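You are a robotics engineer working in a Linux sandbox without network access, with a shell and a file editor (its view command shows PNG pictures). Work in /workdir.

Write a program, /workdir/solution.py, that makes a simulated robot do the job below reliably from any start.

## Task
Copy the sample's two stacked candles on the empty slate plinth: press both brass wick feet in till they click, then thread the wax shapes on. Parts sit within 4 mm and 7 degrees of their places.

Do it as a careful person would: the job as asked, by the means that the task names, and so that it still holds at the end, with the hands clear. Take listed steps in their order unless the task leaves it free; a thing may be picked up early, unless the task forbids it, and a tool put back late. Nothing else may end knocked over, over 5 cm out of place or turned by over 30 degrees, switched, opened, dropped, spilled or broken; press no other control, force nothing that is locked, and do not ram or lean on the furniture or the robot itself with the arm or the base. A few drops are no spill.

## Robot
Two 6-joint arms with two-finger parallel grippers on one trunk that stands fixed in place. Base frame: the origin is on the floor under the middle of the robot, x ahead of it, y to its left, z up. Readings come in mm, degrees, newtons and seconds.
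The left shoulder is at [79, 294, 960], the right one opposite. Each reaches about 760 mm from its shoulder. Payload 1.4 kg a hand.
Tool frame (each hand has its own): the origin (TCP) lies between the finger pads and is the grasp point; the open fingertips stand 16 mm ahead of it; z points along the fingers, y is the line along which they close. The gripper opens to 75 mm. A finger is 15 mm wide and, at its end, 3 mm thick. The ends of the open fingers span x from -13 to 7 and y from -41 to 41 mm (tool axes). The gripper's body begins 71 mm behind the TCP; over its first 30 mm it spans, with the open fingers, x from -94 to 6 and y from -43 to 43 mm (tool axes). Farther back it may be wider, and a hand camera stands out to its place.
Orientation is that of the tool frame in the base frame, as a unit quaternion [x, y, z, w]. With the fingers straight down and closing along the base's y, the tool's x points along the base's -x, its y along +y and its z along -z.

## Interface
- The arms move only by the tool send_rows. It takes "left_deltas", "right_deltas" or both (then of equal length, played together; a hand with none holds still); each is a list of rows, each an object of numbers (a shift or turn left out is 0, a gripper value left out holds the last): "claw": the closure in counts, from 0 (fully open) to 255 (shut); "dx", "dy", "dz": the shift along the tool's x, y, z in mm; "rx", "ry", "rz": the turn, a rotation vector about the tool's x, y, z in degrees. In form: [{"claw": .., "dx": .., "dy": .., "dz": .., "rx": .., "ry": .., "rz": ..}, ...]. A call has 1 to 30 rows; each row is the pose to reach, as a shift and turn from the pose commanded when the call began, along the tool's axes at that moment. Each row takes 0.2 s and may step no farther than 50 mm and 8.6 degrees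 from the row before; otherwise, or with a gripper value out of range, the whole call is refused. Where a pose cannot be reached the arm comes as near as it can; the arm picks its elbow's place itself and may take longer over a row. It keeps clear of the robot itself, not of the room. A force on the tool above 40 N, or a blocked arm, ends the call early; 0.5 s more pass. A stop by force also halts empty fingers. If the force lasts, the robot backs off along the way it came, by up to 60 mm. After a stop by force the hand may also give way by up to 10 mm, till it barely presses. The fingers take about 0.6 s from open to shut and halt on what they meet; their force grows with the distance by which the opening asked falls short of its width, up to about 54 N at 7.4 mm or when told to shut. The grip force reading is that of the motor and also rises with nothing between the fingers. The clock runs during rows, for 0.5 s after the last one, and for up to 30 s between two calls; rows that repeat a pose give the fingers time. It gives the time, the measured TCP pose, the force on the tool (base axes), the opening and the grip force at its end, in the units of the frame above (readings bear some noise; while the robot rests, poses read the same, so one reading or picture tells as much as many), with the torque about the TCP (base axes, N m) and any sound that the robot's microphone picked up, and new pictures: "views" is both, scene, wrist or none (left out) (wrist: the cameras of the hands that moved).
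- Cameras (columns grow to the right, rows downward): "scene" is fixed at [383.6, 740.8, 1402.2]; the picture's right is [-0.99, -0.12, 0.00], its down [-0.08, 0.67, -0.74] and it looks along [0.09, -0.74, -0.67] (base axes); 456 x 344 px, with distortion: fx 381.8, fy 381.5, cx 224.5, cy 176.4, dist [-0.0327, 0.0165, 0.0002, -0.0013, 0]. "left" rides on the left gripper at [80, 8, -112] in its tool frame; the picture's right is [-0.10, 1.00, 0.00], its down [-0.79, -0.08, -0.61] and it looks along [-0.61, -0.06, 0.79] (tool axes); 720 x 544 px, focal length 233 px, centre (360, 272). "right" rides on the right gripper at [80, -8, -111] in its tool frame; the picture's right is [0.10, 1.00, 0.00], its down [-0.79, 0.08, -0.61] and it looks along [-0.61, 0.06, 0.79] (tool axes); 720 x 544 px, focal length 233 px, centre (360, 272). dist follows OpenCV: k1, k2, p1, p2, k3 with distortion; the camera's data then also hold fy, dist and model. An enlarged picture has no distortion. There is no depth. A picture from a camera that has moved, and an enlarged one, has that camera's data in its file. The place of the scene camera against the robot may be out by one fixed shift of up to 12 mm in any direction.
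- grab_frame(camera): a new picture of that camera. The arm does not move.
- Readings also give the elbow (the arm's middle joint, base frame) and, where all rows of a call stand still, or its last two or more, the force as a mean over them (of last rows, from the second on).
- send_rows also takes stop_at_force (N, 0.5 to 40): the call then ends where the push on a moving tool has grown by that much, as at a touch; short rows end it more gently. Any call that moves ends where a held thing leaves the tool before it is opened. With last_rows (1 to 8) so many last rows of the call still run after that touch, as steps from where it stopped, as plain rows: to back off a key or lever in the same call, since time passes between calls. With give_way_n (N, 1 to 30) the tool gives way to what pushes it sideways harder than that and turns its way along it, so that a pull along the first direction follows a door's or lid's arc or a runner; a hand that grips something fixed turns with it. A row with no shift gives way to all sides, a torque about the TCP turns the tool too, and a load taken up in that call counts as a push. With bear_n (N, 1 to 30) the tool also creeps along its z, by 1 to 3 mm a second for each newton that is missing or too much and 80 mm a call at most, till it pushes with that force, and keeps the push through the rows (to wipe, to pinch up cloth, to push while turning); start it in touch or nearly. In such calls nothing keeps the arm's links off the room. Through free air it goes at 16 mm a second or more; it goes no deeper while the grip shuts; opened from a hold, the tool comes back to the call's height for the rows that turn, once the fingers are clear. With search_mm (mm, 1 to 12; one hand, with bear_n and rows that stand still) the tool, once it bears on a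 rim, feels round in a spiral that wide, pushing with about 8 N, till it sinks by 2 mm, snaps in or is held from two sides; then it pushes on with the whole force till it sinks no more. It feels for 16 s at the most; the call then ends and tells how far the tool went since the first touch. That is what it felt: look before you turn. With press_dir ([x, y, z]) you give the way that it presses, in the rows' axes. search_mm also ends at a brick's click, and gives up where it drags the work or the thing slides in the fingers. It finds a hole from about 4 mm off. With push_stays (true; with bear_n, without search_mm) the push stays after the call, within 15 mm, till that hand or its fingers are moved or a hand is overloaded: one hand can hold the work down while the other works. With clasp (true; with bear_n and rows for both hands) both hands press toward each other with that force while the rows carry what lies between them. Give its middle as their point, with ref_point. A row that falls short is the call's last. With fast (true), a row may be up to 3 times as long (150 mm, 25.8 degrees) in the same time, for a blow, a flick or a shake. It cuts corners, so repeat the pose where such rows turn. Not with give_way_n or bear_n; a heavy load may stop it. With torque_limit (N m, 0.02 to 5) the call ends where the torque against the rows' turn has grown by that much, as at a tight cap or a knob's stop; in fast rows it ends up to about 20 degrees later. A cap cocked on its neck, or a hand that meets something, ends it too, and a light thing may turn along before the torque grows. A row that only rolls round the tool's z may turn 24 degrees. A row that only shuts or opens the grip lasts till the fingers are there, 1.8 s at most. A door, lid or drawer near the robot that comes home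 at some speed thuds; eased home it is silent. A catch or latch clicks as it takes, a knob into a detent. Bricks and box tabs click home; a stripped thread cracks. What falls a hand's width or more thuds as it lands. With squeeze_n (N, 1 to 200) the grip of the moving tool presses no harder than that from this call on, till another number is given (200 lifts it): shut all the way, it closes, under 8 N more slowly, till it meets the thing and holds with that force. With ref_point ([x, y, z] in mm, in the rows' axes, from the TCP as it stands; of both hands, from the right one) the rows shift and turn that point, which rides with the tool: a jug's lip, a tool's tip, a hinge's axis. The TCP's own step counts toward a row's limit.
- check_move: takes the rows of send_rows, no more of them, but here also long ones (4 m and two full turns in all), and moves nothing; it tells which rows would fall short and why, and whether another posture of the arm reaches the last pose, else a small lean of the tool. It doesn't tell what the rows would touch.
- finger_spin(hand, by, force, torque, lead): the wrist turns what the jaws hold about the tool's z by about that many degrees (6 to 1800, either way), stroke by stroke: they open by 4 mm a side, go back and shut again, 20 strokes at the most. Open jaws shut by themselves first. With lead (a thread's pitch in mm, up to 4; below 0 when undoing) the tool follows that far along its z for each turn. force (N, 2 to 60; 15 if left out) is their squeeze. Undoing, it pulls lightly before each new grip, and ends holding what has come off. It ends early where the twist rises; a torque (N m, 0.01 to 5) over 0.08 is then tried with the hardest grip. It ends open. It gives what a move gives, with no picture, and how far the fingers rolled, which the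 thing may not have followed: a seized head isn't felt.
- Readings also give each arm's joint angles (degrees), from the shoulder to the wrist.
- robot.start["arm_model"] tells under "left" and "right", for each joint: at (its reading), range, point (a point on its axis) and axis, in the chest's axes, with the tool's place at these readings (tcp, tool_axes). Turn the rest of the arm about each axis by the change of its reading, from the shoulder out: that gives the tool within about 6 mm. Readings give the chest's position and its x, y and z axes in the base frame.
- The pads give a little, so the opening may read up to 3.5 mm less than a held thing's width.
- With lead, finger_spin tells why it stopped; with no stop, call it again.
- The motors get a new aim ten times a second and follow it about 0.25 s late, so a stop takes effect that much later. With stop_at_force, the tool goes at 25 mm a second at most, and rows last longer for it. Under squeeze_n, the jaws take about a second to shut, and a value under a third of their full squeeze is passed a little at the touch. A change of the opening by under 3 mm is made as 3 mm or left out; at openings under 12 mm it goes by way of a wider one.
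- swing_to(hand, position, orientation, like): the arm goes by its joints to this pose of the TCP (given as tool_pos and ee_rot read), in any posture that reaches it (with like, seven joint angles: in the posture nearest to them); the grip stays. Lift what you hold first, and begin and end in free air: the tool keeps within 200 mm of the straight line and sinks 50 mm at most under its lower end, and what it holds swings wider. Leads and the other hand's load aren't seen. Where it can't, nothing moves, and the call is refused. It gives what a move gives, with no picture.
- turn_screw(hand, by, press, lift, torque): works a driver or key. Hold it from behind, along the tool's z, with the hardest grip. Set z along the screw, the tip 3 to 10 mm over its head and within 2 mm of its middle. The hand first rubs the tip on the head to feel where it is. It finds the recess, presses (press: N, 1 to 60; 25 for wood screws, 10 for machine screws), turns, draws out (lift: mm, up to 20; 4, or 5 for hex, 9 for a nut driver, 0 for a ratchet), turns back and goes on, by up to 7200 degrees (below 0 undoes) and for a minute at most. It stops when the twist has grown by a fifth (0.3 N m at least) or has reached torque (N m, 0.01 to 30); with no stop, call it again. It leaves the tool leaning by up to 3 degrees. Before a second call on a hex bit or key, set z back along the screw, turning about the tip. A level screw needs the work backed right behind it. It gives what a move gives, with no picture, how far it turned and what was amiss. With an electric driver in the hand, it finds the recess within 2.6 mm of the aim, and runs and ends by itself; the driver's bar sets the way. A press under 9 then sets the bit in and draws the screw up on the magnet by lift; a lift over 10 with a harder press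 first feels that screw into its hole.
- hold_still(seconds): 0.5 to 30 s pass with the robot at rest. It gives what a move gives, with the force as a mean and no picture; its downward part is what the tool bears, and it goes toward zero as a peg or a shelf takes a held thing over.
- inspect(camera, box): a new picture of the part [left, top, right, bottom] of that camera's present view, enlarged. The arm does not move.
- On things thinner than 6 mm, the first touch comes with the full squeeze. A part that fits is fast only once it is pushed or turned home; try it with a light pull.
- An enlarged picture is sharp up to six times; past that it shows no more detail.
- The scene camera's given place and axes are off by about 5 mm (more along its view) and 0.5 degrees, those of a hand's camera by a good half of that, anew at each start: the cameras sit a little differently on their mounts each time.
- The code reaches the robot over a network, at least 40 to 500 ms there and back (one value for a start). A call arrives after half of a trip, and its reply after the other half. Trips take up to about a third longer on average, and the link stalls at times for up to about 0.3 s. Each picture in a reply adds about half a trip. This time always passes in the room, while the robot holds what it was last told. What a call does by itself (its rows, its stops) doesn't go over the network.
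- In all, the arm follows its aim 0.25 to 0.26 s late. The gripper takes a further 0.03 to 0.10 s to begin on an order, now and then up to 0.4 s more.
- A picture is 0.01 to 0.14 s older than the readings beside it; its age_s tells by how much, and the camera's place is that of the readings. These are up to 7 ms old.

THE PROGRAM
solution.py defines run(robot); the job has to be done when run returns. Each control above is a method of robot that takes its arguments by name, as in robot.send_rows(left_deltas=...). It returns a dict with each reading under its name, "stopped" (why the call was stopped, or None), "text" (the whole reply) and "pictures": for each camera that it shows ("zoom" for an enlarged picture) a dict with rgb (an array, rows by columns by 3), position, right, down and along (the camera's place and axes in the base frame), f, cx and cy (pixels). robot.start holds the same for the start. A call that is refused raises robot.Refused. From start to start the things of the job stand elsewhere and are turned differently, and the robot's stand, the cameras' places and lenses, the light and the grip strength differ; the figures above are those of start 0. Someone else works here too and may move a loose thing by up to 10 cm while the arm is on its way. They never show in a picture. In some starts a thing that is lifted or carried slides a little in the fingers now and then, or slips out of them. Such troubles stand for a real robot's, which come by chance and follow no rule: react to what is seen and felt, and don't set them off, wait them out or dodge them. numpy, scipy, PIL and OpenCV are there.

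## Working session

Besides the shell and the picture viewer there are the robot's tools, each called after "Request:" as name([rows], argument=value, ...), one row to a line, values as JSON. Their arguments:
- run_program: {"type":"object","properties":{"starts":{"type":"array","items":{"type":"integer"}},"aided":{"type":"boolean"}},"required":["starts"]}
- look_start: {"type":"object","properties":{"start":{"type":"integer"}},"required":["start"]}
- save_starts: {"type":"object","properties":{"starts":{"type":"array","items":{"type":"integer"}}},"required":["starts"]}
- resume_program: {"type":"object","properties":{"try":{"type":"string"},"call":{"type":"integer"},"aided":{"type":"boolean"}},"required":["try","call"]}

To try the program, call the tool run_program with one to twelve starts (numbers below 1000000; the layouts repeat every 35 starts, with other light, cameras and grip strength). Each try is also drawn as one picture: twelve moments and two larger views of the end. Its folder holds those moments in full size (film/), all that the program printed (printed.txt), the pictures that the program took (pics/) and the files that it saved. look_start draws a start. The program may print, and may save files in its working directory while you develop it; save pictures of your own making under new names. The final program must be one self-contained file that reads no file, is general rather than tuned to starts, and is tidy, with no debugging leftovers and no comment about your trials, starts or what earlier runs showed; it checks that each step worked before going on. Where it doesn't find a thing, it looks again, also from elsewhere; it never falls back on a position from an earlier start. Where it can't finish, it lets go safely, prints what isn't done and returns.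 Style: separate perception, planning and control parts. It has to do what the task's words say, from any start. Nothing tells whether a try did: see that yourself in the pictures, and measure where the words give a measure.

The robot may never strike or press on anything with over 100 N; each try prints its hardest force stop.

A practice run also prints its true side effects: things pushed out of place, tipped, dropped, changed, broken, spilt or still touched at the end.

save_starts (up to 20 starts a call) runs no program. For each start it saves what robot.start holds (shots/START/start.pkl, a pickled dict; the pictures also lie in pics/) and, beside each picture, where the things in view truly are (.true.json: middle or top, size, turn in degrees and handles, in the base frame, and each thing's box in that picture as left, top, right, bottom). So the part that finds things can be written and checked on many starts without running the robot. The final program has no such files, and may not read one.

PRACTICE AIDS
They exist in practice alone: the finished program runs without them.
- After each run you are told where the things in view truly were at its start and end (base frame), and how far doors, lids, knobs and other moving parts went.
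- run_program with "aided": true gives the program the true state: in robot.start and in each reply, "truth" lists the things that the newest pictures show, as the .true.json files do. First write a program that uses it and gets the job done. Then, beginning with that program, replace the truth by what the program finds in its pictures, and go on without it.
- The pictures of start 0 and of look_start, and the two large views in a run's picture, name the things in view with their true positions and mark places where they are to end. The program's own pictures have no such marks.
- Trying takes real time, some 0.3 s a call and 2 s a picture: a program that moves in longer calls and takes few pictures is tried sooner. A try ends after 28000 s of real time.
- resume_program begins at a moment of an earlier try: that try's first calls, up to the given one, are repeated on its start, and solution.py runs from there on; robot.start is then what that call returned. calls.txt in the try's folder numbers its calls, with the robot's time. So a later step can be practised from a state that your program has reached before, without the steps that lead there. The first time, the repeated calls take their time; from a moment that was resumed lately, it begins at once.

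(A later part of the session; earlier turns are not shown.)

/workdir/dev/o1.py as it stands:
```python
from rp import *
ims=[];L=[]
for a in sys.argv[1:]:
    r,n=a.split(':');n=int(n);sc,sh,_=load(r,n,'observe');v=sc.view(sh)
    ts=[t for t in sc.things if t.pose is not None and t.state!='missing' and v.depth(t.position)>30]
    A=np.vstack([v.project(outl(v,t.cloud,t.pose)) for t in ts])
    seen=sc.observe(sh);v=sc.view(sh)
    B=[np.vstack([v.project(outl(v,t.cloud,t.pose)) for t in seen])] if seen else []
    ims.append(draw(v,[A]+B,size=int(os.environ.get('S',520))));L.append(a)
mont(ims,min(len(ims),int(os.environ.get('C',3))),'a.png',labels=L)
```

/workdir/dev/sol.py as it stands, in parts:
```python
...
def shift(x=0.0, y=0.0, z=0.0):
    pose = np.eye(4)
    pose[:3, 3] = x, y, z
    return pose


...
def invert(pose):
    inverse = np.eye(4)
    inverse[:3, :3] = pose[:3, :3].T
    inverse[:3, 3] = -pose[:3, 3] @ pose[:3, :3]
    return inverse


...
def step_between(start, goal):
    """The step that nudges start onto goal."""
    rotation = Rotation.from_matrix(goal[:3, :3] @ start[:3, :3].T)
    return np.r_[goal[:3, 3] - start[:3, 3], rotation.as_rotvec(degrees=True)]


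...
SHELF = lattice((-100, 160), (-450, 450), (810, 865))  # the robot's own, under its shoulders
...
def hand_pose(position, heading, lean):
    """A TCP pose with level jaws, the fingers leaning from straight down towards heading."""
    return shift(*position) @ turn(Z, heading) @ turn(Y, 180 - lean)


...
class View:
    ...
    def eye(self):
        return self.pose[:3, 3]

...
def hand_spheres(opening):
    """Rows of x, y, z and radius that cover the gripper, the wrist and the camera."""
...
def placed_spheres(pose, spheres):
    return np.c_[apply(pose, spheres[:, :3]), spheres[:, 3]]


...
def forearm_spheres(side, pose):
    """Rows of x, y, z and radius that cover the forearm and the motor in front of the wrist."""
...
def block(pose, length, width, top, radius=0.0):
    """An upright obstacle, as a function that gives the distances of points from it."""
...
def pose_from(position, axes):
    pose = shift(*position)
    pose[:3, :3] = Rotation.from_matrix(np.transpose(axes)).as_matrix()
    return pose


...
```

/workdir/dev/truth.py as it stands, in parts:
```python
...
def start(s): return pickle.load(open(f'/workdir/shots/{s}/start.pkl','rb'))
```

Request:
run_program(starts=[16,17,18,19,20,21,22,23,24,25,26,27], aided=true)

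```text
start 16: the program ran to its end; ended at 804 s after 472 calls; force stops 0; side effects: none; picture: runs/021_start16/film.png
truly, at the start (base frame, mm): empty slate plinth middle [444.0, 81.0, 750.0], turned 16.0 degrees; red wax disc middle [631.0, -66.0, 748.0], turned -152.0 degrees; cream wax rosette middle [335.0, 336.0, 749.0], turned -97.0 degrees; green wax saucer middle [312.0, -172.0, 751.0], turned -35.0 degrees; yellow wax disc middle [371.0, 442.0, 748.0], turned 156.0 degrees; pink wax rosette middle [310.0, -57.0, 749.0], turned -103.0 degrees; blue wax cone middle [596.0, 189.0, 753.0], turned -140.0 degrees; teal wax disc middle [553.0, 410.0, 748.0], turned 16.0 degrees; orange wax ball middle [596.0, 72.0, 755.0], turned -72.0 degrees; purple wax rosette middle [409.0, -77.0, 749.0], turned -93.0 degrees; cream wax saucer middle [526.0, 514.0, 751.0], turned 134.0 degrees; red wax ball middle [407.0, -256.0, 755.0], turned 161.0 degrees; footed wick middle [276.0, 216.0, 811.0], turned -169.0 degrees; footed wick middle [355.0, 205.0, 811.0], turned -164.0 degrees
truly, at the end (base frame, mm): empty slate plinth middle [444.0, 81.0, 750.0], turned 16.0 degrees; red wax disc middle [394.0, 66.0, 777.0], turned -120.0 degrees; cream wax rosette middle [393.0, 66.0, 794.0], turned 134.0 degrees; green wax saucer middle [394.0, 67.0, 814.0], turned 95.0 degrees; yellow wax disc middle [394.0, 66.0, 833.0], turned 116.0 degrees; pink wax rosette middle [393.0, 67.0, 850.0], turned -87.0 degrees; blue wax cone middle [395.0, 67.0, 872.0], turned -100.0 degrees; teal wax disc middle [494.0, 96.0, 777.0], turned 177.0 degrees; orange wax ball middle [493.0, 96.0, 800.0], turned -52.0 degrees; purple wax rosette middle [495.0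, 96.0, 824.0], turned -63.0 degrees; cream wax saucer middle [494.0, 94.0, 844.0], turned 84.0 degrees; red wax ball middle [494.0, 96.0, 870.0], turned -139.0 degrees; footed wick middle [494.0, 95.0, 826.0], turned 171.0 degrees; footed wick middle [394.0, 67.0, 826.0], turned -173.0 degrees
Trying again: stopped in row 5 (right hand): the held thing left the tool; the commanded pose is now the measured one.
RESULT OK calls 472 t 803.8 cpu 29

start 17: the program ran to its end; ended at 829 s after 446 calls; force stops 0; side effects: none; picture: runs/021_start17/film.png
truly, at the start (base frame, mm): empty slate plinth middle [564.0, 56.0, 750.0], turned 92.0 degrees; red wax disc middle [321.0, 71.0, 748.0], turned 134.0 degrees; cream wax rosette middle [324.0, 299.0, 749.0], turned -84.0 degrees; green wax saucer middle [298.0, -287.0, 751.0], turned 163.0 degrees; yellow wax disc middle [406.0, 482.0, 748.0], turned -49.0 degrees; pink wax rosette middle [301.0, -62.0, 749.0], turned -116.0 degrees; blue wax cone middle [296.0, 165.0, 753.0], turned 170.0 degrees; teal wax disc middle [503.0, 335.0, 748.0], turned -114.0 degrees; orange wax ball middle [234.0, 24.0, 755.0], turned 95.0 degrees; purple wax rosette middle [418.0, -62.0, 749.0], turned -116.0 degrees; cream wax saucer middle [406.0, 336.0, 751.0], turned 85.0 degrees; red wax ball middle [423.0, -186.0, 755.0], turned 77.0 degrees; footed wick middle [533.0, 243.0, 811.0], turned -151.0 degrees; footed wick middle [393.0, 227.0, 811.0], turned -32.0 degrees; sample sign middle [642.0, -126.0, 766.0], turned -95.0 degrees; finished sample middle [711.0, 177.0, 818.0], turned -81.0 degrees
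truly, at the end (base frame, mm): empty slate plinth middle [564.0, 56.0, 750.0], turned 92.0 degrees; red wax disc middle [566.0, 4.0, 777.0], turned 114.0 degrees; cream wax rosette middle [565.0, 4.0, 794.0], turned -104.0 degrees; green wax saucer middle [566.0, 4.0, 814.0], turned -127.0 degrees; yellow wax disc middle [566.0, 4.0, 833.0], turned -79.0 degrees; pink wax rosette middle [566.0, 4.0, 850.0], turned -65.0 degrees; blue wax cone middle [566.0, 3.0, 872.0], turned 131.0 degrees; teal wax disc middle [561.0, 108.0, 777.0], turned -103.0 degrees; orange wax ball middle [562.0, 108.0, 800.0], turned -25.0 degrees; purple wax rosette middle [563.0, 108.0, 824.0], turned -86.0 degrees; cream wax saucer middle [563.0, 107.0, 844.0], turned 95.0 degrees; red wax ball middle [562.0, 108.0, 870.0], turned 117.0 degrees; footed wick middle [562.0, 108.0, 826.0], turned -151.0 degrees; footed wick middle [565.0, 4.0, 826.0], turned -62.0 degrees
RESULT OK calls 446 t 829.0 cpu 23

start 18: the program ran to its end; ended at 905 s after 523 calls; force stops 0; side effects: none; picture: runs/021_start18/film.png
truly, at the start (base frame, mm): empty slate plinth middle [384.0, 44.0, 750.0], turned 68.0 degrees; red wax disc middle [241.0, -51.0, 748.0], turned -65.0 degrees; cream wax rosette middle [247.0, 219.0, 749.0], turned -107.0 degrees; green wax saucer middle [563.0, -147.0, 751.0], turned 168.0 degrees; yellow wax disc middle [555.0, 139.0, 748.0], turned -155.0 degrees; pink wax rosette middle [237.0, -140.0, 749.0], turned -88.0 degrees; blue wax cone middle [330.0, 248.0, 753.0], turned -9.0 degrees; teal wax disc middle [399.0, 325.0, 748.0], turned 76.0 degrees; orange wax ball middle [523.0, -48.0, 755.0], turned -24.0 degrees; purple wax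 rosette middle [403.0, -123.0, 749.0], turned -83.0 degrees; cream wax saucer middle [492.0, 277.0, 751.0], turned -104.0 degrees; red wax ball middle [418.0, -389.0, 755.0], turned 70.0 degrees; footed wick middle [234.0, 131.0, 811.0], turned 171.0 degrees; footed wick middle [319.0, -381.0, 811.0], turned 61.0 degrees
truly, at the end (base frame, mm): empty slate plinth middle [378.0, 41.0, 750.0], turned 66.0 degrees; red wax disc middle [356.0, -7.0, 777.0], turned 175.0 degrees; cream wax rosette middle [356.0, -7.0, 794.0], turned 93.0 degrees; green wax saucer middle [357.0, -7.0, 814.0], turned 148.0 degrees; yellow wax disc middle [357.0, -8.0, 833.0], turned 165.0 degrees; pink wax rosette middle [356.0, -6.0, 850.0], turned 52.0 degrees; blue wax cone middle [357.0, -8.0, 872.0], turned -109.0 degrees; teal wax disc middle [400.0, 88.0, 777.0], turned 156.0 degrees; orange wax ball middle [398.0, 88.0, 800.0], turned -94.0 degrees; purple wax rosette middle [399.0, 89.0, 824.0], turned -114.0 degrees; cream wax saucer middle [399.0, 87.0, 844.0], turned -135.0 degrees; red wax ball middle [399.0, 88.0, 870.0], turned 129.0 degrees; footed wick middle [399.0, 88.0, 826.0], turned 110.0 degrees; footed wick middle [357.0, -7.0, 826.0], turned 106.0 degrees
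Trying again: a pose was out of reach.
Trying again: a pose was out of reach.
RESULT OK calls 523 t 905.0 cpu 34

start 19: the program ran to its end; ended at 903 s after 441 calls; force stops 0; side effects: none; picture: runs/021_start19/film.png
truly, at the start (base frame, mm): empty slate plinth middle [276.0, -73.0, 750.0], turned 9.0 degrees; red wax disc middle [462.0, -146.0, 748.0], turned -8.0 degrees; cream wax rosette middle [282.0, 95.0, 749.0], turned -100.0 degrees; green wax saucer middle [330.0, -465.0, 751.0], turned -26.0 degrees; yellow wax disc middle [357.0, 131.0, 748.0], turned -180.0 degrees; pink wax rosette middle [209.0, -279.0, 749.0], turned -129.0 degrees; blue wax cone middle [458.0, -45.0, 753.0], turned 114.0 degrees; teal wax disc middle [537.0, 260.0, 748.0], turned 72.0 degrees; orange wax ball middle [355.0, -335.0, 755.0], turned 127.0 degrees; purple wax rosette middle [297.0, -255.0, 749.0], turned -91.0 degrees; cream wax saucer middle [342.0, 219.0, 751.0], turned -170.0 degrees; red wax ball middle [310.0, -182.0, 755.0], turned -51.0 degrees; footed wick middle [261.0, 255.0, 811.0], turned -144.0 degrees; footed wick middle [481.0, -275.0, 811.0], turned -77.0 degrees; sample sign middle [578.0, -228.0, 766.0], turned -88.0 degrees; finished sample middle [655.0, 34.0, 818.0], turned -92.0 degrees
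truly, at the end (base frame, mm): empty slate plinth middle [276.0, -74.0, 750.0], turned 9.0 degrees; red wax disc middle [225.0, -82.0, 777.0], turned 22.0 degrees; cream wax rosette middle [225.0, -82.0, 794.0], turned -100.0 degrees; green wax saucer middle [224.0, -82.0, 814.0], turned 74.0 degrees; yellow wax disc middle [224.0, -82.0, 833.0], turned -170.0 degrees; pink wax rosette middle [225.0, -82.0, 850.0], turned -23.0 degrees; blue wax cone middle [224.0, -82.0, 872.0], turned 94.0 degrees; teal wax disc middle [326.0, -66.0, 777.0], turned 41.0 degrees; orange wax ball middle [327.0, -65.0, 800.0], turned -113.0 degrees; purple wax rosette middle [328.0, -65.0, 824.0], turned 69.0 degrees; cream wax saucer middle [327.0, -66.0, 844.0], turned 59.0 degrees; red wax ball middle [327.0, -65.0, 870.0], turned -21.0 degrees; footed wick middle [327.0, -65.0, 826.0], turned -114.0 degrees; footed wick middle [224.0, -82.0, 826.0], turned 42.0 degrees
Trying again: stopped in row 5 (right hand): the held thing left the tool; the commanded pose is now the measured one.
RESULT OK calls 441 t 902.0 cpu 28

start 20: the program ran to its end; ended at 453 s after 134 calls; force stops 0; side effects: none; picture: runs/021_start20/film.png
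truly, at the start (base frame, mm): empty slate plinth middle [311.0, 95.0, 750.0], turned 85.0 degrees; red wax disc middle [438.0, -200.0, 748.0], turned 161.0 degrees; cream wax rosette middle [346.0, 242.0, 749.0], turned -91.0 degrees; green wax saucer middle [238.0, -183.0, 751.0], turned 103.0 degrees; yellow wax disc middle [254.0, 484.0, 748.0], turned 71.0 degrees; pink wax rosette middle [271.0, -56.0, 749.0], turned -77.0 degrees; blue wax cone middle [545.0, 175.0, 753.0], turned -149.0 degrees; teal wax disc middle [501.0, 448.0, 748.0], turned -91.0 degrees; orange wax ball middle [556.0, -12.0, 755.0], turned -105.0 degrees; purple wax rosette middle [425.0, -12.0, 749.0], turned -76.0 degrees; cream wax saucer middle [454.0, 181.0, 751.0], turned -112.0 degrees; red wax ball middle [492.0, -102.0, 755.0], turned -96.0 degrees; footed wick middle [297.0, 348.0, 811.0], turned 51.0 degrees; footed wick middle [476.0, 69.0, 811.0], turned -128.0 degrees; sample sign middle [637.0, -88.0, 766.0], turned -102.0 degrees; finished sample middle [680.0, 108.0, 818.0], turned -93.0 degrees
truly, at the end (base frame, mm): empty slate plinth middle [311.0, 95.0, 750.0], turned 85.0 degrees; red wax disc middle [438.0, -200.0, 748.0], turned 161.0 degrees; cream wax rosette middle [346.0, 242.0, 749.0], turned -91.0 degrees; green wax saucer middle [238.0, -183.0, 751.0], turned 103.0 degrees; yellow wax disc middle [254.0, 484.0, 748.0], turned 71.0 degrees; pink wax rosette middle [271.0, -56.0, 749.0], turned -77.0 degrees; blue wax cone middle [545.0, 175.0, 753.0], turned -149.0 degrees; teal wax disc middle [501.0, 448.0, 748.0], turned -91.0 degrees; orange wax ball middle [556.0, -12.0, 755.0], turned -105.0 degrees; purple wax rosette middle [425.0, -12.0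, 749.0], turned -76.0 degrees; cream wax saucer middle [454.0, 181.0, 751.0], turned -112.0 degrees; red wax ball middle [492.0, -102.0, 755.0], turned -96.0 degrees; footed wick middle [297.0, 348.0, 811.0], turned 51.0 degrees; footed wick middle [476.0, 69.0, 811.0], turned -128.0 degrees
Not done, as the front of the empty plinth cannot be made out. Not in place: footed wick, footed wick, red disc, yellow disc, teal disc, cream rosette, pink rosette, purple rosette, green saucer, cream saucer, orange ball, red ball, blue cone.
RESULT BAD footed wick [169.5  25.8 -15. ] tilt 0; red disc

start 21: the program ran to its end; ended at 856 s after 448 calls; force stops 0; side effects: none; picture: runs/021_start21/film.png
truly, at the start (base frame, mm): empty slate plinth middle [492.0, 39.0, 750.0], turned -108.0 degrees; red wax disc middle [572.0, -120.0, 748.0], turned -12.0 degrees; cream wax rosette middle [387.0, 265.0, 749.0], turned -66.0 degrees; green wax saucer middle [379.0, -316.0, 751.0], turned -28.0 degrees; yellow wax disc middle [285.0, 437.0, 748.0], turned -160.0 degrees; pink wax rosette middle [286.0, -76.0, 749.0], turned -96.0 degrees; blue wax cone middle [466.0, 380.0, 753.0], turned -33.0 degrees; teal wax disc middle [312.0, 23.0, 748.0], turned -64.0 degrees; orange wax ball middle [586.0, -208.0, 755.0], turned -114.0 degrees; purple wax rosette middle [411.0, -144.0, 749.0], turned -96.0 degrees; cream wax saucer middle [561.0, 294.0, 751.0], turned 91.0 degrees; red wax ball middle [284.0, -356.0, 755.0], turned -21.0 degrees; footed wick middle [293.0, 161.0, 811.0], turned 100.0 degrees; footed wick middle [249.0, -182.0, 811.0], turned 138.0 degrees; finished sample middle [688.0, 146.0, 818.0], turned -104.0 degrees
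truly, at the end (base frame, mm): empty slate plinth middle [492.0, 40.0, 750.0], turned -108.0 degrees; red wax disc middle [509.0, 88.0, 777.0], turned -115.0 degrees; cream wax rosette middle [508.0, 89.0, 794.0], turned 54.0 degrees; green wax saucer middle [508.0, 88.0, 814.0], turned 33.0 degrees; yellow wax disc middle [507.0, 89.0, 833.0], turned 54.0 degrees; pink wax rosette middle [508.0, 88.0, 850.0], turned -66.0 degrees; blue wax cone middle [508.0, 88.0, 872.0], turned -73.0 degrees; teal wax disc middle [475.0, -9.0, 777.0], turned 117.0 degrees; orange wax ball middle [476.0, -10.0, 800.0], turned -94.0 degrees; purple wax rosette middle [476.0, -10.0, 824.0], turned -86.0 degrees; cream wax saucer middle [476.0, -10.0, 844.0], turned 61.0 degrees; red wax ball middle [476.0, -9.0, 870.0], turned -81.0 degrees; footed wick middle [508.0, 89.0, 826.0], turned 24.0 degrees; footed wick middle [475.0, -10.0, 826.0], turned -171.0 degrees
RESULT OK calls 448 t 856.1 cpu 26

start 22: the program ran to its end; ended at 712 s after 445 calls; force stops 0; side effects: none; picture: runs/021_start22/film.png
truly, at the start (base frame, mm): empty slate plinth middle [500.0, 189.0, 750.0], turned -94.0 degrees; red wax disc middle [623.0, 28.0, 748.0], turned 57.0 degrees; cream wax rosette middle [395.0, 347.0, 749.0], turned -65.0 degrees; green wax saucer middle [448.0, -157.0, 751.0], turned 160.0 degrees; yellow wax disc middle [363.0, 178.0, 748.0], turned -147.0 degrees; pink wax rosette middle [349.0, -76.0, 749.0], turned -58.0 degrees; blue wax cone middle [699.0, 283.0, 753.0], turned 92.0 degrees; teal wax disc middle [566.0, 422.0, 748.0], turned -161.0 degrees; orange wax ball middle [438.0, 13.0, 755.0], turned 29.0 degrees; purple wax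 rosette middle [510.0, 8.0, 749.0], turned -91.0 degrees; cream wax saucer middle [365.0, 510.0, 751.0], turned 24.0 degrees; red wax ball middle [523.0, -80.0, 755.0], turned 56.0 degrees; footed wick middle [648.0, 369.0, 811.0], turned -44.0 degrees; footed wick middle [453.0, -357.0, 811.0], turned 49.0 degrees
truly, at the end (base frame, mm): empty slate plinth middle [500.0, 189.0, 750.0], turned -94.0 degrees; red wax disc middle [504.0, 240.0, 777.0], turned 126.0 degrees; cream wax rosette middle [503.0, 241.0, 794.0], turned 3.0 degrees; green wax saucer middle [503.0, 240.0, 814.0], turned -139.0 degrees; yellow wax disc middle [503.0, 241.0, 833.0], turned -137.0 degrees; pink wax rosette middle [504.0, 241.0, 850.0], turned -38.0 degrees; blue wax cone middle [504.0, 241.0, 872.0], turned 52.0 degrees; teal wax disc middle [496.0, 137.0, 777.0], turned 159.0 degrees; orange wax ball middle [497.0, 137.0, 800.0], turned 6.0 degrees; purple wax rosette middle [497.0, 137.0, 824.0], turned -70.0 degrees; cream wax saucer middle [496.0, 137.0, 844.0], turned -26.0 degrees; red wax ball middle [496.0, 137.0, 870.0], turned 76.0 degrees; footed wick middle [503.0, 241.0, 826.0], turned -66.0 degrees; footed wick middle [496.0, 137.0, 826.0], turned 69.0 degrees
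Trying again: the orange ball is not where it was.
RESULT OK calls 445 t 711.9 cpu 27

start 23: the program ran to its end; ended at 694 s after 411 calls; force stops 0; side effects: none; picture: runs/021_start23/film.png
truly, at the start (base frame, mm): empty slate plinth middle [473.0, 176.0, 750.0], turned -177.0 degrees; red wax disc middle [540.0, -64.0, 748.0], turned -41.0 degrees; cream wax rosette middle [287.0, 267.0, 749.0], turned -127.0 degrees; green wax saucer middle [349.0, -174.0, 751.0], turned -59.0 degrees; yellow wax disc middle [313.0, 520.0, 748.0], turned -140.0 degrees; pink wax rosette middle [425.0, -29.0, 749.0], turned -76.0 degrees; blue wax cone middle [571.0, 452.0, 753.0], turned -107.0 degrees; teal wax disc middle [670.0, 536.0, 748.0], turned 111.0 degrees; orange wax ball middle [406.0, 305.0, 755.0], turned -151.0 degrees; purple wax rosette middle [530.0, 26.0, 749.0], turned -75.0 degrees; cream wax saucer middle [296.0, 185.0, 751.0], turned 87.0 degrees; red wax ball middle [395.0, -103.0, 755.0], turned 4.0 degrees; footed wick middle [430.0, 396.0, 811.0], turned 37.0 degrees; footed wick middle [323.0, 115.0, 811.0], turned -18.0 degrees; sample sign middle [624.0, 11.0, 766.0], turned -92.0 degrees
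truly, at the end (base frame, mm): empty slate plinth middle [473.0, 176.0, 750.0], turned -177.0 degrees; red wax disc middle [525.0, 178.0, 777.0], turned -80.0 degrees; cream wax rosette middle [526.0, 178.0, 794.0], turned -77.0 degrees; green wax saucer middle [525.0, 179.0, 814.0], turned 61.0 degrees; yellow wax disc middle [525.0, 178.0, 833.0], turned 160.0 degrees; pink wax rosette middle [525.0, 178.0, 850.0], turned -6.0 degrees; blue wax cone middle [525.0, 178.0, 872.0], turned -147.0 degrees; orange wax ball middle [421.0, 173.0, 800.0], turned 109.0 degrees; purple wax rosette middle [420.0, 173.0, 824.0], turned 5.0 degrees; cream wax saucer middle [420.0, 174.0, 844.0], turned -114.0 degrees; red wax ball middle [421.0, 173.0, 870.0], turned 94.0 degrees; footed wick middle [525.0, 178.0, 826.0], turned 6.0 degrees; footed wick middle [421.0, 173.0, 826.0], turned -37.0 degrees
RESULT OK calls 411 t 693.5 cpu 25

start 24: the program ran to its end; ended at 919 s after 456 calls; force stops 0; side effects: none; picture: runs/021_start24/film.png
truly, at the start (base frame, mm): empty slate plinth middle [448.0, 43.0, 750.0], turned -85.0 degrees; red wax disc middle [645.0, -76.0, 748.0], turned 64.0 degrees; cream wax rosette middle [520.0, 278.0, 749.0], turned -120.0 degrees; green wax saucer middle [439.0, -373.0, 751.0], turned 61.0 degrees; yellow wax disc middle [660.0, 446.0, 748.0], turned -85.0 degrees; pink wax rosette middle [338.0, -32.0, 749.0], turned -114.0 degrees; blue wax cone middle [520.0, 206.0, 753.0], turned 155.0 degrees; teal wax disc middle [296.0, 206.0, 748.0], turned -133.0 degrees; orange wax ball middle [564.0, -62.0, 755.0], turned -100.0 degrees; purple wax rosette middle [460.0, -144.0, 749.0], turned -108.0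 degrees; cream wax saucer middle [562.0, 114.0, 751.0], turned 51.0 degrees; red wax ball middle [510.0, -237.0, 755.0], turned -111.0 degrees; footed wick middle [493.0, 377.0, 811.0], turned -178.0 degrees; footed wick middle [546.0, -146.0, 811.0], turned -45.0 degrees
truly, at the end (base frame, mm): empty slate plinth middle [448.0, 43.0, 750.0], turned -85.0 degrees; red wax disc middle [444.0, 95.0, 777.0], turned 11.0 degrees; cream wax rosette middle [444.0, 95.0, 794.0], turned -125.0 degrees; green wax saucer middle [443.0, 96.0, 814.0], turned 112.0 degrees; yellow wax disc middle [444.0, 95.0, 833.0], turned -177.0 degrees; pink wax rosette middle [444.0, 95.0, 850.0], turned -144.0 degrees; blue wax cone middle [444.0, 95.0, 872.0], turned 135.0 degrees; teal wax disc middle [453.0, -9.0, 777.0], turned 76.0 degrees; orange wax ball middle [453.0, -8.0, 800.0], turned -81.0 degrees; purple wax rosette middle [453.0, -8.0, 824.0], turned -88.0 degrees; cream wax saucer middle [453.0, -9.0, 844.0], turned 40.0 degrees; red wax ball middle [452.0, -8.0, 870.0], turned -81.0 degrees; footed wick middle [444.0, 95.0, 826.0], turned 146.0 degrees; footed wick middle [452.0, -8.0, 826.0], turned -26.0 degrees
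RESULT OK calls 456 t 918.7 cpu 27

start 25: the program ran to its end; ended at 477 s after 196 calls; force stops 0; side effects: none; picture: runs/021_start25/film.png
truly, at the start (base frame, mm): empty slate plinth middle [309.0, -12.0, 750.0], turned -140.0 degrees; red wax disc middle [467.0, -146.0, 748.0], turned 91.0 degrees; cream wax rosette middle [379.0, 148.0, 749.0], turned -75.0 degrees; green wax saucer middle [548.0, -87.0, 751.0], turned -85.0 degrees; yellow wax disc middle [253.0, 310.0, 748.0], turned 72.0 degrees; pink wax rosette middle [305.0, -186.0, 749.0], turned -105.0 degrees; blue wax cone middle [454.0, -58.0, 753.0], turned 19.0 degrees; teal wax disc middle [522.0, 202.0, 748.0], turned 124.0 degrees; orange wax ball middle [436.0, -331.0, 755.0], turned -33.0 degrees; purple wax rosette middle [387.0, -198.0, 749.0], turned -118.0 degrees; cream wax saucer middle [549.0, -3.0, 751.0], turned -96.0 degrees; red wax ball middle [309.0, -273.0, 755.0], turned 76.0 degrees; footed wick middle [355.0, 229.0, 811.0], turned -92.0 degrees; footed wick middle [258.0, -376.0, 811.0], turned -39.0 degrees; sample sign middle [682.0, -178.0, 766.0], turned -128.0 degrees; finished sample middle [703.0, 26.0, 818.0], turned -114.0 degrees
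truly, at the end (base frame, mm): empty slate plinth middle [309.0, -13.0, 750.0], turned -140.0 degrees; red wax disc middle [467.0, -146.0, 748.0], turned 91.0 degrees; cream wax rosette middle [379.0, 148.0, 749.0], turned -75.0 degrees; green wax saucer middle [548.0, -87.0, 751.0], turned -85.0 degrees; yellow wax disc middle [253.0, 310.0, 748.0], turned 72.0 degrees; pink wax rosette middle [305.0, -186.0, 749.0], turned -105.0 degrees; blue wax cone middle [454.0, -58.0, 753.0], turned 19.0 degrees; teal wax disc middle [522.0, 202.0, 748.0], turned 124.0 degrees; orange wax ball middle [436.0, -331.0, 755.0], turned -33.0 degrees; purple wax rosette middle [387.0, -198.0, 749.0], turned -118.0 degrees; cream wax saucer middle [549.0, -3.0, 751.0], turned -96.0 degrees; red wax ball middle [309.0, -273.0, 755.0], turned 76.0 degrees; footed wick middle [448.0, 155.0, 762.0], turned -127.0 degrees; footed wick middle [269.0, -46.0, 826.0], turned -150.0 degrees
Trying again: stopped in row 6 (right hand): the held thing left the tool; the commanded pose is now the measured one.
Not done, as the footed wick is nowhere to be seen. Not in place: footed wick, red disc, yellow disc, teal disc, cream rosette, pink rosette, purple rosette, green saucer, cream saucer, orange ball, red ball, blue cone.
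RESULT BAD footed wick [-79.8 -66.4   0. ] tilt 0; red disc

start 26: the program ran to its end; ended at 785 s after 458 calls; force stops 0; side effects: none; picture: runs/021_start26/film.png
truly, at the start (base frame, mm): empty slate plinth middle [444.0, -168.0, 750.0], turned -2.0 degrees; red wax disc middle [582.0, -310.0, 748.0], turned -168.0 degrees; cream wax rosette middle [344.0, 36.0, 749.0], turned -85.0 degrees; green wax saucer middle [563.0, -526.0, 751.0], turned -143.0 degrees; yellow wax disc middle [557.0, 179.0, 748.0], turned -155.0 degrees; pink wax rosette middle [344.0, -290.0, 749.0], turned -96.0 degrees; blue wax cone middle [413.0, -45.0, 753.0], turned 64.0 degrees; teal wax disc middle [611.0, -3.0, 748.0], turned 28.0 degrees; orange wax ball middle [447.0, -436.0, 755.0], turned -55.0 degrees; purple wax rosette middle [474.0, -283.0, 749.0], turned -62.0 degrees; cream wax saucer middle [428.0, 266.0, 751.0], turned 96.0 degrees; red wax ball middle [520.0, -403.0, 755.0], turned -154.0 degrees; footed wick middle [374.0, 171.0, 811.0], turned 83.0 degrees; footed wick middle [598.0, -228.0, 811.0], turned -116.0 degrees; sample sign middle [687.0, -353.0, 766.0], turned -88.0 degrees
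truly, at the end (base frame, mm): empty slate plinth middle [444.0, -168.0, 750.0], turned -2.0 degrees; red wax disc middle [391.0, -167.0, 777.0], turned -168.0 degrees; cream wax rosette middle [392.0, -167.0, 794.0], turned 65.0 degrees; green wax saucer middle [392.0, -166.0, 814.0], turned -133.0 degrees; yellow wax disc middle [392.0, -167.0, 833.0], turned 155.0 degrees; pink wax rosette middle [391.0, -167.0, 850.0], turned -27.0 degrees; blue wax cone middle [393.0, -167.0, 872.0], turned 43.0 degrees; teal wax disc middle [495.0, -170.0, 777.0], turned 128.0 degrees; orange wax ball middle [496.0, -169.0, 800.0], turned -66.0 degrees; purple wax rosette middle [496.0, -169.0, 824.0], turned -29.0 degrees; cream wax saucer middle [496.0, -169.0, 844.0], turned 117.0 degrees; red wax ball middle [495.0, -169.0, 870.0], turned -123.0 degrees; footed wick middle [392.0, -167.0, 826.0], turned 123.0 degrees; footed wick middle [496.0, -170.0, 826.0], turned -151.0 degrees
Trying again: the purple rosette is not where it was.
RESULT OK calls 458 t 785.0 cpu 28

start 27: the program ran to its end; ended at 1155 s after 548 calls; force stops 0; side effects: none; picture: runs/021_start27/film.png
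truly, at the start (base frame, mm): empty slate plinth middle [371.0, 34.0, 750.0], turned -177.0 degrees; red wax disc middle [577.0, -161.0, 748.0], turned -103.0 degrees; cream wax rosette middle [345.0, 198.0, 749.0], turned -63.0 degrees; green wax saucer middle [440.0, -423.0, 751.0], turned 98.0 degrees; yellow wax disc middle [435.0, 189.0, 748.0], turned 132.0 degrees; pink wax rosette middle [344.0, -82.0, 749.0], turned -69.0 degrees; blue wax cone middle [282.0, 299.0, 753.0], turned -96.0 degrees; teal wax disc middle [471.0, 294.0, 748.0], turned 80.0 degrees; orange wax ball middle [489.0, -277.0, 755.0], turned 57.0 degrees; purple wax rosette middle [416.0, -95.0, 749.0], turned -93.0 degrees; cream wax saucer middle [560.0, 0.0, 751.0], turned 71.0 degrees; red wax ball middle [292.0, -166.0, 755.0], turned 82.0 degrees; footed wick middle [494.0, -74.0, 811.0], turned 10.0 degrees; footed wick middle [404.0, -177.0, 811.0], turned -169.0 degrees; finished sample middle [676.0, 217.0, 818.0], turned -74.0 degrees
truly, at the end (base frame, mm): empty slate plinth middle [371.0, 34.0, 750.0], turned -177.0 degrees; red wax disc middle [423.0, 37.0, 777.0], turned 58.0 degrees; cream wax rosette middle [422.0, 37.0, 794.0], turned -94.0 degrees; green wax saucer middle [440.0, -423.0, 751.0], turned 98.0 degrees; yellow wax disc middle [438.0, 193.0, 748.0], turned 131.0 degrees; pink wax rosette middle [344.0, -82.0, 749.0], turned -69.0 degrees; blue wax cone middle [282.0, 299.0, 753.0], turned -96.0 degrees; teal wax disc middle [319.0, 30.0, 778.0], turned 153.0 degrees; orange wax ball middle [-1.0, -225.0, 61.0], turned 158.0 degrees; purple wax rosette middle [416.0, -95.0, 749.0], turned -93.0 degrees; cream wax saucer middle [560.0, 0.0, 751.0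], turned 71.0 degrees; red wax ball middle [292.0, -166.0, 755.0], turned 82.0 degrees; footed wick middle [423.0, 37.0, 826.0], turned 9.0 degrees; footed wick middle [319.0, 30.0, 827.0], turned -154.0 degrees
Trying again: stopped in row 6 (left hand): the held thing left the tool; the commanded pose is now the measured one.
Trying again: stopped in row 12 (right hand): the held thing left the tool; the commanded pose is now the measured one.
Trying again: the orange ball did not go onto its wick.
Trying again: stopped in row 5 (left hand): the held thing left the tool; the commanded pose is now the measured one.
Not done, as the orange ball is nowhere to be seen. Not in place: yellow disc, pink rosette, purple rosette, green saucer, cream saucer, orange ball, red ball, blue cone.
RESULT BAD green saucer [  17.1 -459.7  -63. ] tilt 0; yello
```

```bash
cd /workdir/dev; python3 ev.py 21 | cut -c1-210
```

```text
# 021_start16 RESULT OK calls 472 t 803.8 cpu 29
   72 footed wick overs 2 grips 2
   145 red disc overs 2 grips 3
   367 pink rosette | HEARD None (right hand): the held thing left the tool
   367 pink rosette | SETBACK (right hand): the held thing left the tool
   376 look pink rosette:M>S@[309 -56]
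# 021_start17 RESULT OK calls 446 t 829.0 cpu 23
# 021_start18 RESULT OK calls 523 t 905.0 cpu 34
   64 footed wick | TEXT right hand out of reach, approached as far as the arm can: row 6 (row 6: the arm would meet the robot's b
   64 footed wick | SETBACK a pose was out of reach
   66 footed wick | TEXT right hand out of reach, approached as far as the arm can: row 25 (row 25: joint 4 at its end (1 is at th
   66 footed wick | SETBACK a pose was out of reach
   78 look red disc:S>M@[248 -48] footed wick:M>S@[ 329 -110]
   83 look empty plinth:S>S@[385  42]
   108 footed wick overs 2 grips 6
   147 look red disc:M>S@[268  -2]
   147 red disc | plan [268.5  -2.7] left h200 ease 0.21 lean 15.0 tcp [-1.6 18.1] y 0.0 roll 0.0 via [290.  90. 740.] 4.3s
   167 look red disc:M>S@[288  90]
# 021_start19 RESULT OK calls 441 t 902.0 cpu 28
   196 orange ball | HEARD None (right hand): the held thing left the tool
   196 orange ball | SETBACK (right hand): the held thing left the tool
   200 look orange ball:M>S@[ 407  -341]
# 021_start20 RESULT BAD footed wick [169.5  25.8 -15. ] tilt 0; red disc [ 131.5 -243.2  -29. ] tilt 0; cream rosette [ 39.5 198.8 -45. ] tilt 0; green saucer [ -68.5 -226.2  -63. ] tilt 0; yellow disc
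# 021_start21 RESULT OK calls 448 t 856.1 cpu 26
   113 footed wick overs 5 grips 2
   122 look sample:S>S@[689 146] cream saucer:S>S@[561 294]
# 021_start22 RESULT OK calls 445 t 711.9 cpu 27
   200 look orange ball:S>M@[440  19]
   201 orange ball | SETBACK the orange ball is not where it was
   203 look orange ball:M>S@[388   45]
# 021_start23 RESULT OK calls 411 t 693.5 cpu 25
   101 look sample:S>S@[746 288] yellow disc:S>S@[316 522] teal disc:S>S@[675 536] blue cone:S>S@[575 452]
# 021_start24 RESULT OK calls 456 t 918.7 cpu 27
   119 look yellow disc:S>S@[655 444]
# 021_start25 RESULT BAD footed wick [-79.8 -66.4   0. ] tilt 0; red disc [ 118.2 -166.4  -29. ] tilt 0; cream rosette [ 30.2 127.6 -45. ] tilt 0; green saucer [ 199.2 -107.4  -63. ] tilt 0; yellow disc
   42 footed wick | plan [ 254.6 -379.8] left h270 ease 0.97 lean 68.0 tcp [-5.6 86.8] y 0.0 roll 0.0 via [ 290. -390.  740.] 8.2s
   70 look footed wick:M>S@[ 287 -393]
   110 footed wick | HEARD thud (right hand): the held thing left the tool
   110 footed wick | SETBACK (right hand): the held thing left the tool
   129 look cream rosette:S>S@[374 160]
   133 look cream rosette:S>S@[375 152]
   141 look cream rosette:S>S@[375 147]
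# 021_start26 RESULT OK calls 458 t 785.0 cpu 28
   258 look purple rosette:S>M@[ 473 -294]
   259 purple rosette | SETBACK the purple rosette is not where it was
   261 look purple rosette:M>S@[ 550 -319]
   267 look sample:S>S@[795   3]
# 021_start27 RESULT BAD green saucer [  17.1 -459.7  -63. ] tilt 0; yellow disc [ 15.1 156.3 -85. ] tilt 0; pink rosette [ -78.9 -118.7 -101. ] tilt 0; blue cone [-140.9  262.3 -119. ] tilt 0; footed w
   151 teal disc | HEARD thud (left hand): the held thing left the tool
   151 teal disc | SETBACK (left hand): the held thing left the tool
   156 look teal disc:M>S@[553 309]
   236 orange ball | HEARD thud (right hand): the held thing left the tool
   236 orange ball | SETBACK (right hand): the held thing left the tool
   245 look orange ball:M>S@[ 436 -292]
   250 look orange ball:S>S@[ 436 -286 ]
   301 orange ball | grip #301 w 36.3 was lean -19.9 tcp [-0.5  9. ] y 0.0 roll 0.0 now None
   318 orange ball | SETBACK the orange ball did not go onto its wick
   327 look orange ball:M>S@[372  171]
   346 orange ball | HEARD thud (left hand): the held thing left the tool
   346 orange ball | SETBACK (left hand): the held thing left the tool
   354 look orange ball:M>S@[449 128]
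   392 orange ball | HEARD pop None
   392 orange ball   let go [ 3.9  4.  38. ]
   402 look yellow disc:S>S@[443 201]
   408 look orange ball:M>S@[415 159]
   421 look orange ball:S>S@[411 160]
   425 look orange ball:S>S@[410 155 ]
   457 orange ball | HEARD pop None
   457 orange ball   let go [-4.9 -7.3 36.6]
   458 orange ball | HEARD thud None
   9999 orange ball overs 11 grips 16
```

```bash
cd /workdir/dev; awk '$1>=36 && $1<=110' ../runs/021_start18/log.txt | cut -c1-330 | grep -v settle; awk '$1>=32' ../runs/021_start20/log.txt | cut -c1-100 | awk '{printf "%s %s %s %s| ", $4,$5,$7,$8}'; S=400 C=4 python3 o1.py $(awk '$1>32' ../runs/021_start20/log.txt | grep "look #" | grep " P " | awk '{printf "21.20:%s ", $1}' | cut -d' ' -f1-12)
```

```text
  36  104.7   read #36 True ['red disc', 'cream rosette', 'green saucer', 'yellow disc', 'pink rosette', 'blue cone', 'teal disc', 'orange ball', 'purple rosette', 'cream saucer', 'red ball']
  36  104.7 ==  footed wick
  36  104.7   plan [ 328.4 -380.5] right h70 ease 0.77 lean 45.0 tcp [-4.2 54.1] y 0.0 roll 0.0 via None 0.4s
  41  123.0   look #41 right f233 n=13 P 0.3s
  45  127.9   look #45 right f807 n=1 0.1s
  49  132.2   close 1.8
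  50  133.7   stance h10 low 0 ease 0.94
  53  143.7   grip #53 w 1.8 was lean 45.1 tcp [-3.5 54.3] y 0.0 roll 0.0 now lean 45.1 tcp [-2.5 54.2] y 0.1 roll -0.1
  54  143.7   look #54 right f737 n=3 P 0.1s
  57  149.4   grip #57 w 1.5 was lean 45.1 tcp [-3.  54.2] y 0.0 roll 0.0 now lean 45.4 tcp [-2.9 54.2] y 0.0 roll 0.0
  58  149.4   look #58 right f539 n=2 P 0.1s
  63  155.2   over [-1.3 -0.3  1.5]
  64  157.0    TEXT right hand out of reach, approached as far as the arm can: row 6 (row 6: the arm would meet the robot's body; short by 12.0 mm and 2.0 degrees)
  64  157.0 SETBACK a pose was out of reach
  65  157.7   close 1.5
  65  157.7   stance h110 low 0 ease 0.87
  66  163.4    TEXT right hand out of reach, approached as far as the arm can: row 25 (row 25: joint 4 at its end (1 is at the shoulder); short by 4.0 mm and 6.0 degrees)
  66  163.4 SETBACK a pose was out of reach
  67  164.2   close 1.5
  67  164.2   stance h110 low 0 ease 0.87
  69  167.4   grip #69 w 1.5 was lean 45.4 tcp [-2.9 54.2] y 0.0 roll 0.0 now lean 44.0 tcp [-2.4 54.4] y -0.1 roll -0.0
  74  172.8   grip #74 w 1.5 was lean 44.0 tcp [-2.7 54.4] y 0.0 roll 0.0 now lean 44.3 tcp [-2.2 54.2] y -0.1 roll 0.1
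  75  175.6   let go [ 1.1 -0.4 -0.2]
  78  179.3   look #78 right f689 n=2 0.2s red disc:standing>missing@[248.1 -48.9] footed wick:missing>standing@[ 329.8 -110.5]
  78  179.3   plan [ 329.8 -110.5] left h300 ease 1.00 lean 12.0 tcp [-1.2 82.3] y 0.0 roll 0.0 via None 0.4s
  83  201.0   look #83 left f233 n=8 P 0.3s empty plinth:standing>standing@[385.3  42.7]
  87  205.5   look #87 left f1069 n=1 0.1s
  93  211.7   close 1.8
  94  213.3   stance h310 low 1 ease 0.99
  96  216.1   grip #96 w 1.8 was lean 11.9 tcp [-1.8 81.6] y 0.0 roll 0.0 now lean 12.1 tcp [-1.2 80.6] y -0.1 roll 0.1
  97  216.1   look #97 left f663 n=3 P 0.1s
 100  221.3   grip #100 w 1.8 was lean 12.1 tcp [-1.5 80.6] y 0.0 roll 0.0 now lean 12.2 tcp [-1.1 80.1] y -0.1 roll 0.0
 101  221.3   look #101 left f523 n=1 P 0.1s
 104  225.4   over [-0.4 -0.   1.8]
 105  228.9    HEARD snap None
 105  228.9   let go [-0.7 -0.4  1. ]
 108  232.3   look #108 left f773 n=1 P 0.1s footed wick:missing>mounted@[364.3  -4.6]
 108  232.3 ==  footed wick
 108  232.3   plan [239.6 133.4] right h100 ease 0.95 lean 30.0 tcp [-3.  72.4] y 0.0 roll 0.0 via None 0.3s
#4 right n=8 0.5s| #6 right n=10 P| #8 right n=9 P| #10 right n=10 P| #12 right n=11 P| #14 right n=2 0.1s| #16 right n=1 0.1s| #20 left n=11 P| #22 left n=14 P| #24 left n=11 P| #26 left n=9 P| #28 left n=10 P| #30 left n=3 0.1s| #32 left n=4 0.1s| #37 right n=10 P| #39 right n=14 P| #45 left n=11 P| #47 left n=12 P| #49 left n=14 P| #51 left n=11 P| #53 left n=10 P| #55 left n=10 P| #57 left n=4 0.1s| #59 left n=4 0.1s| #63 right n=10 P| #65 right n=11 P| #67 right n=10 P| #69 right n=11 P| #71 right n=11 P| #73 right n=3 0.1s| #75 right n=1 0.1s| #77 right n=7 P| #79 right n=7 P| #81 right n=1 0.1s| #85 left n=2 0.1s| #89 right n=10 0.3s| #91 right n=2 0.1s|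 #96 left n=7 P| #98 left n=8 0.2s| #103 right n=3 0.1s| #105 right n=9 P| #110 left n=11 P| #112 left n=3 0.1s| #117 right n=9 P| #122 left n=12 P| #124 left n=3 0.1s| #127 left n=12 P| #130 left n=2 0.1s| #132 left n=2 0.1s| BAD footed [169.5 25.8| 
```

View /workdir/dev/a.png

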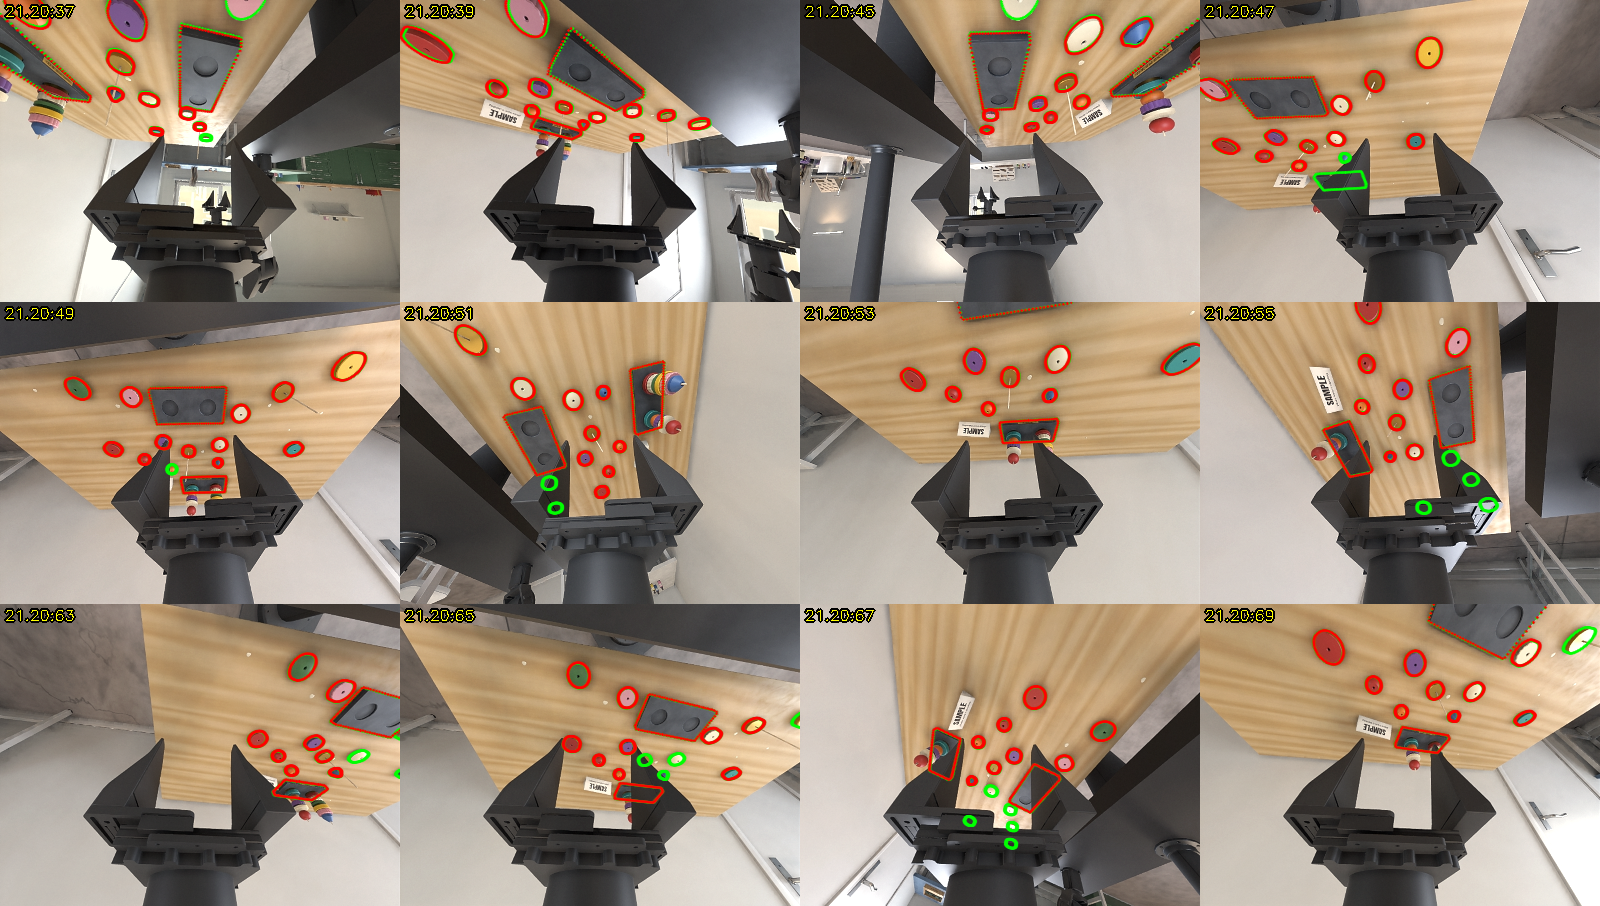

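```bash
cd /workdir; cp dev/sol.py solution.py; cat >> solution.py <<'E'
def run(robot):
    print(robot.start['text'].split('t: ')[0][:700], robot.start['stopped'])
    def P(r): print(r['t'],r['right_tool_pos'],r['right_ee_rot'],r['right_ft_force'],r['right_joint angles'])
    P(robot.start);r=robot.hold_still(seconds=1);P(r)
    try:
        r=robot.swing_to(hand='right',position=r['right_tool_pos'],orientation=r['right_ee_rot'],like=r['right_joint angles']);P(r);print(r['text'][:150])
    except robot.Refused as e: print(e)
    r=robot.hold_still(seconds=1);P(r)
    aim=pose_from(r['right_tool_pos'],Rotation.from_quat(r['right_ee_rot']).as_matrix().T)
    def chk(goal):
        step=step_between(np.eye(4),invert(aim)@goal)
        return robot.check_move(right_deltas=[dict(zip(("dx", "dy", "dz", "rx", "ry", "rz"), step.tolist()))])
    r=chk(shift(x=-50)@aim);print(r.keys(),r['text'][:400])
    for y,z,h,lean in ((0,810,10,45),(0,780,10,45),(0,860,10,45),(0,900,10,45),(0,780,30,15),(0,760,0,0),(0,760,90,0),(0,760,150,0),(-100,780,90,45),(-550,780,-60,30)):
        lo,hi=150,450
        for _ in range(7):
            x=(lo+hi)/2;t=chk(hand_pose((x,y,z),h,lean))['text']
            if 'short' in t: lo=x;why=t
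            else: hi=x
        p=hand_pose((hi,y,z),h,lean);S=np.vstack([placed_spheres(p,hand_spheres(2)),forearm_spheres('right',p)])
        d=block(shift(*SHELF.mean(axis=0)), *np.ptp(SHELF, axis=0)[:2], SHELF.max())(S[:,:3])-S[:,3]
        print(y,z,h,lean,'x',round(hi),'gap',d.min().round(),S[d.argmin()].round(),'body' in why)
E
```

```text
(no output)
```

Request:
resume_program(try="021_start18", call=64)

```text
start 18: the program ran to its end; ended at 165 s after 74 calls; force stops 0; side effects: sc wick1 is still touched; picture: runs/022_start18/film.png
truly, at the start (base frame, mm): empty slate plinth middle [384.0, 44.0, 750.0], turned 68.0 degrees; red wax disc middle [241.0, -51.0, 748.0], turned -65.0 degrees; cream wax rosette middle [247.0, 219.0, 749.0], turned -107.0 degrees; green wax saucer middle [563.0, -147.0, 751.0], turned 168.0 degrees; yellow wax disc middle [555.0, 139.0, 748.0], turned -155.0 degrees; pink wax rosette middle [237.0, -140.0, 749.0], turned -88.0 degrees; blue wax cone middle [330.0, 248.0, 753.0], turned -9.0 degrees; teal wax disc middle [399.0, 325.0, 748.0], turned 76.0 degrees; orange wax ball middle [523.0, -48.0, 755.0], turned -24.0 degrees; purple wax rosette middle [403.0, -123.0, 749.0], turned -83.0 degrees; cream wax saucer middle [492.0, 277.0, 751.0], turned -104.0 degrees; red wax ball middle [418.0, -389.0, 755.0], turned 70.0 degrees; footed wick middle [234.0, 131.0, 811.0], turned 171.0 degrees; footed wick middle [319.0, -381.0, 811.0], turned 61.0 degrees
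truly, at the end (base frame, mm): empty slate plinth middle [384.0, 44.0, 750.0], turned 68.0 degrees; red wax disc middle [241.0, -51.0, 748.0], turned -65.0 degrees; cream wax rosette middle [247.0, 219.0, 749.0], turned -107.0 degrees; green wax saucer middle [563.0, -147.0, 751.0], turned 168.0 degrees; yellow wax disc middle [555.0, 139.0, 748.0], turned -155.0 degrees; pink wax rosette middle [237.0, -140.0, 749.0], turned -88.0 degrees; blue wax cone middle [330.0, 248.0, 753.0], turned -9.0 degrees; teal wax disc middle [399.0, 325.0, 748.0], turned 76.0 degrees; orange wax ball middle [523.0, -48.0, 755.0], turned -24.0 degrees; purple wax rosette middle [403.0, -123.0, 749.0], turned -83.0 degrees; cream wax saucer middle [492.0, 277.0, 751.0], turned -104.0 degrees; red wax ball middle [418.0, -389.0, 755.0], turned 70.0 degrees; footed wick middle [234.0, 131.0, 811.0], turned 171.0 degrees; footed wick middle [364.0, -5.0, 827.0], turned -3.0 degrees; sample sign middle [690.0, -156.0, 766.0], turned -99.0 degrees; finished sample middle [713.0, 110.0, 818.0], turned -78.0 degrees
 None
157.0 [366.0, -16.9, 800.9] [-0.066, 0.933, 0.014, 0.354] [-0.1, -0.7, 16.5] [50.3, 27.1, 0.0, 121.6, -1.2, 117.4, 34.1]
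158.5 [366.0, -16.8, 800.9] [-0.066, 0.933, 0.014, 0.354] [-0.2, 0.5, 15.7] [50.3, 27.1, 0.0, 121.6, -1.2, 117.4, 34.1]
159.3 [368.2, -13.5, 803.7] [-0.064, 0.93, 0.019, 0.36] [0.0, -0.1, 0.3] [50.5, 27.0, 0.0, 121.4, -1.8, 117.7, 34.2]
t: 159.3
left_tool_pos: [156.2, 563.0, 1029.5]
left_ee_rot: [-0.569, 0.815, 0.065, 0.092]
left_ft_force: [0.0, 0.0, 0.6]
left_moment: [0.01, -0.01, 0.
160.9 [368.5, -14.0, 803.4] [-0.063, 0.93, 0.018, 0.36] [0.5, -0.4, 0.3] [50.4, 27.1, 0.0, 121.4, -1.8, 117.7, 34.2]
dict_keys(['stopped', 'text', 'right hand would fall short', 'pictures']) right hand would fall short: row 1 (row 1: the arm would meet the robot's body; short by 5.0 mm and 0.0 degrees; no clear posture reaches the last pose from here; it does with the tool turned by [-9.0, 9.0, -7.0] degrees about the base axes)
0 810 10 45 x 321 gap 0.0 [175. -16. 838.  15.] True
0 780 10 45 x 321 gap 0.0 [175. -16. 808.  15.] True
0 860 10 45 x 295 gap 8.0 [153. -35. 888.  15.] True
0 900 10 45 x 239 gap 48.0 [ 97. -35. 928.  15.] True
0 780 30 15 x 265 gap -3.0 [162. -48. 877.  15.] True
0 760 0 0 x 239 gap 3.0 [155. -10. 883.  15.] True
0 760 90 0 x 206 gap 0.0 [151.  -6. 824.   0.] True
0 760 150 0 x 262 gap 0.0 [160.  10. 824.   0.] True
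-100 780 90 45 x 202 gap 0.0 [ 159. -149.  821.    0.] True
-550 780 -60 30 x 267 gap 16.0 [ 191. -439.  845.   15.] True
```

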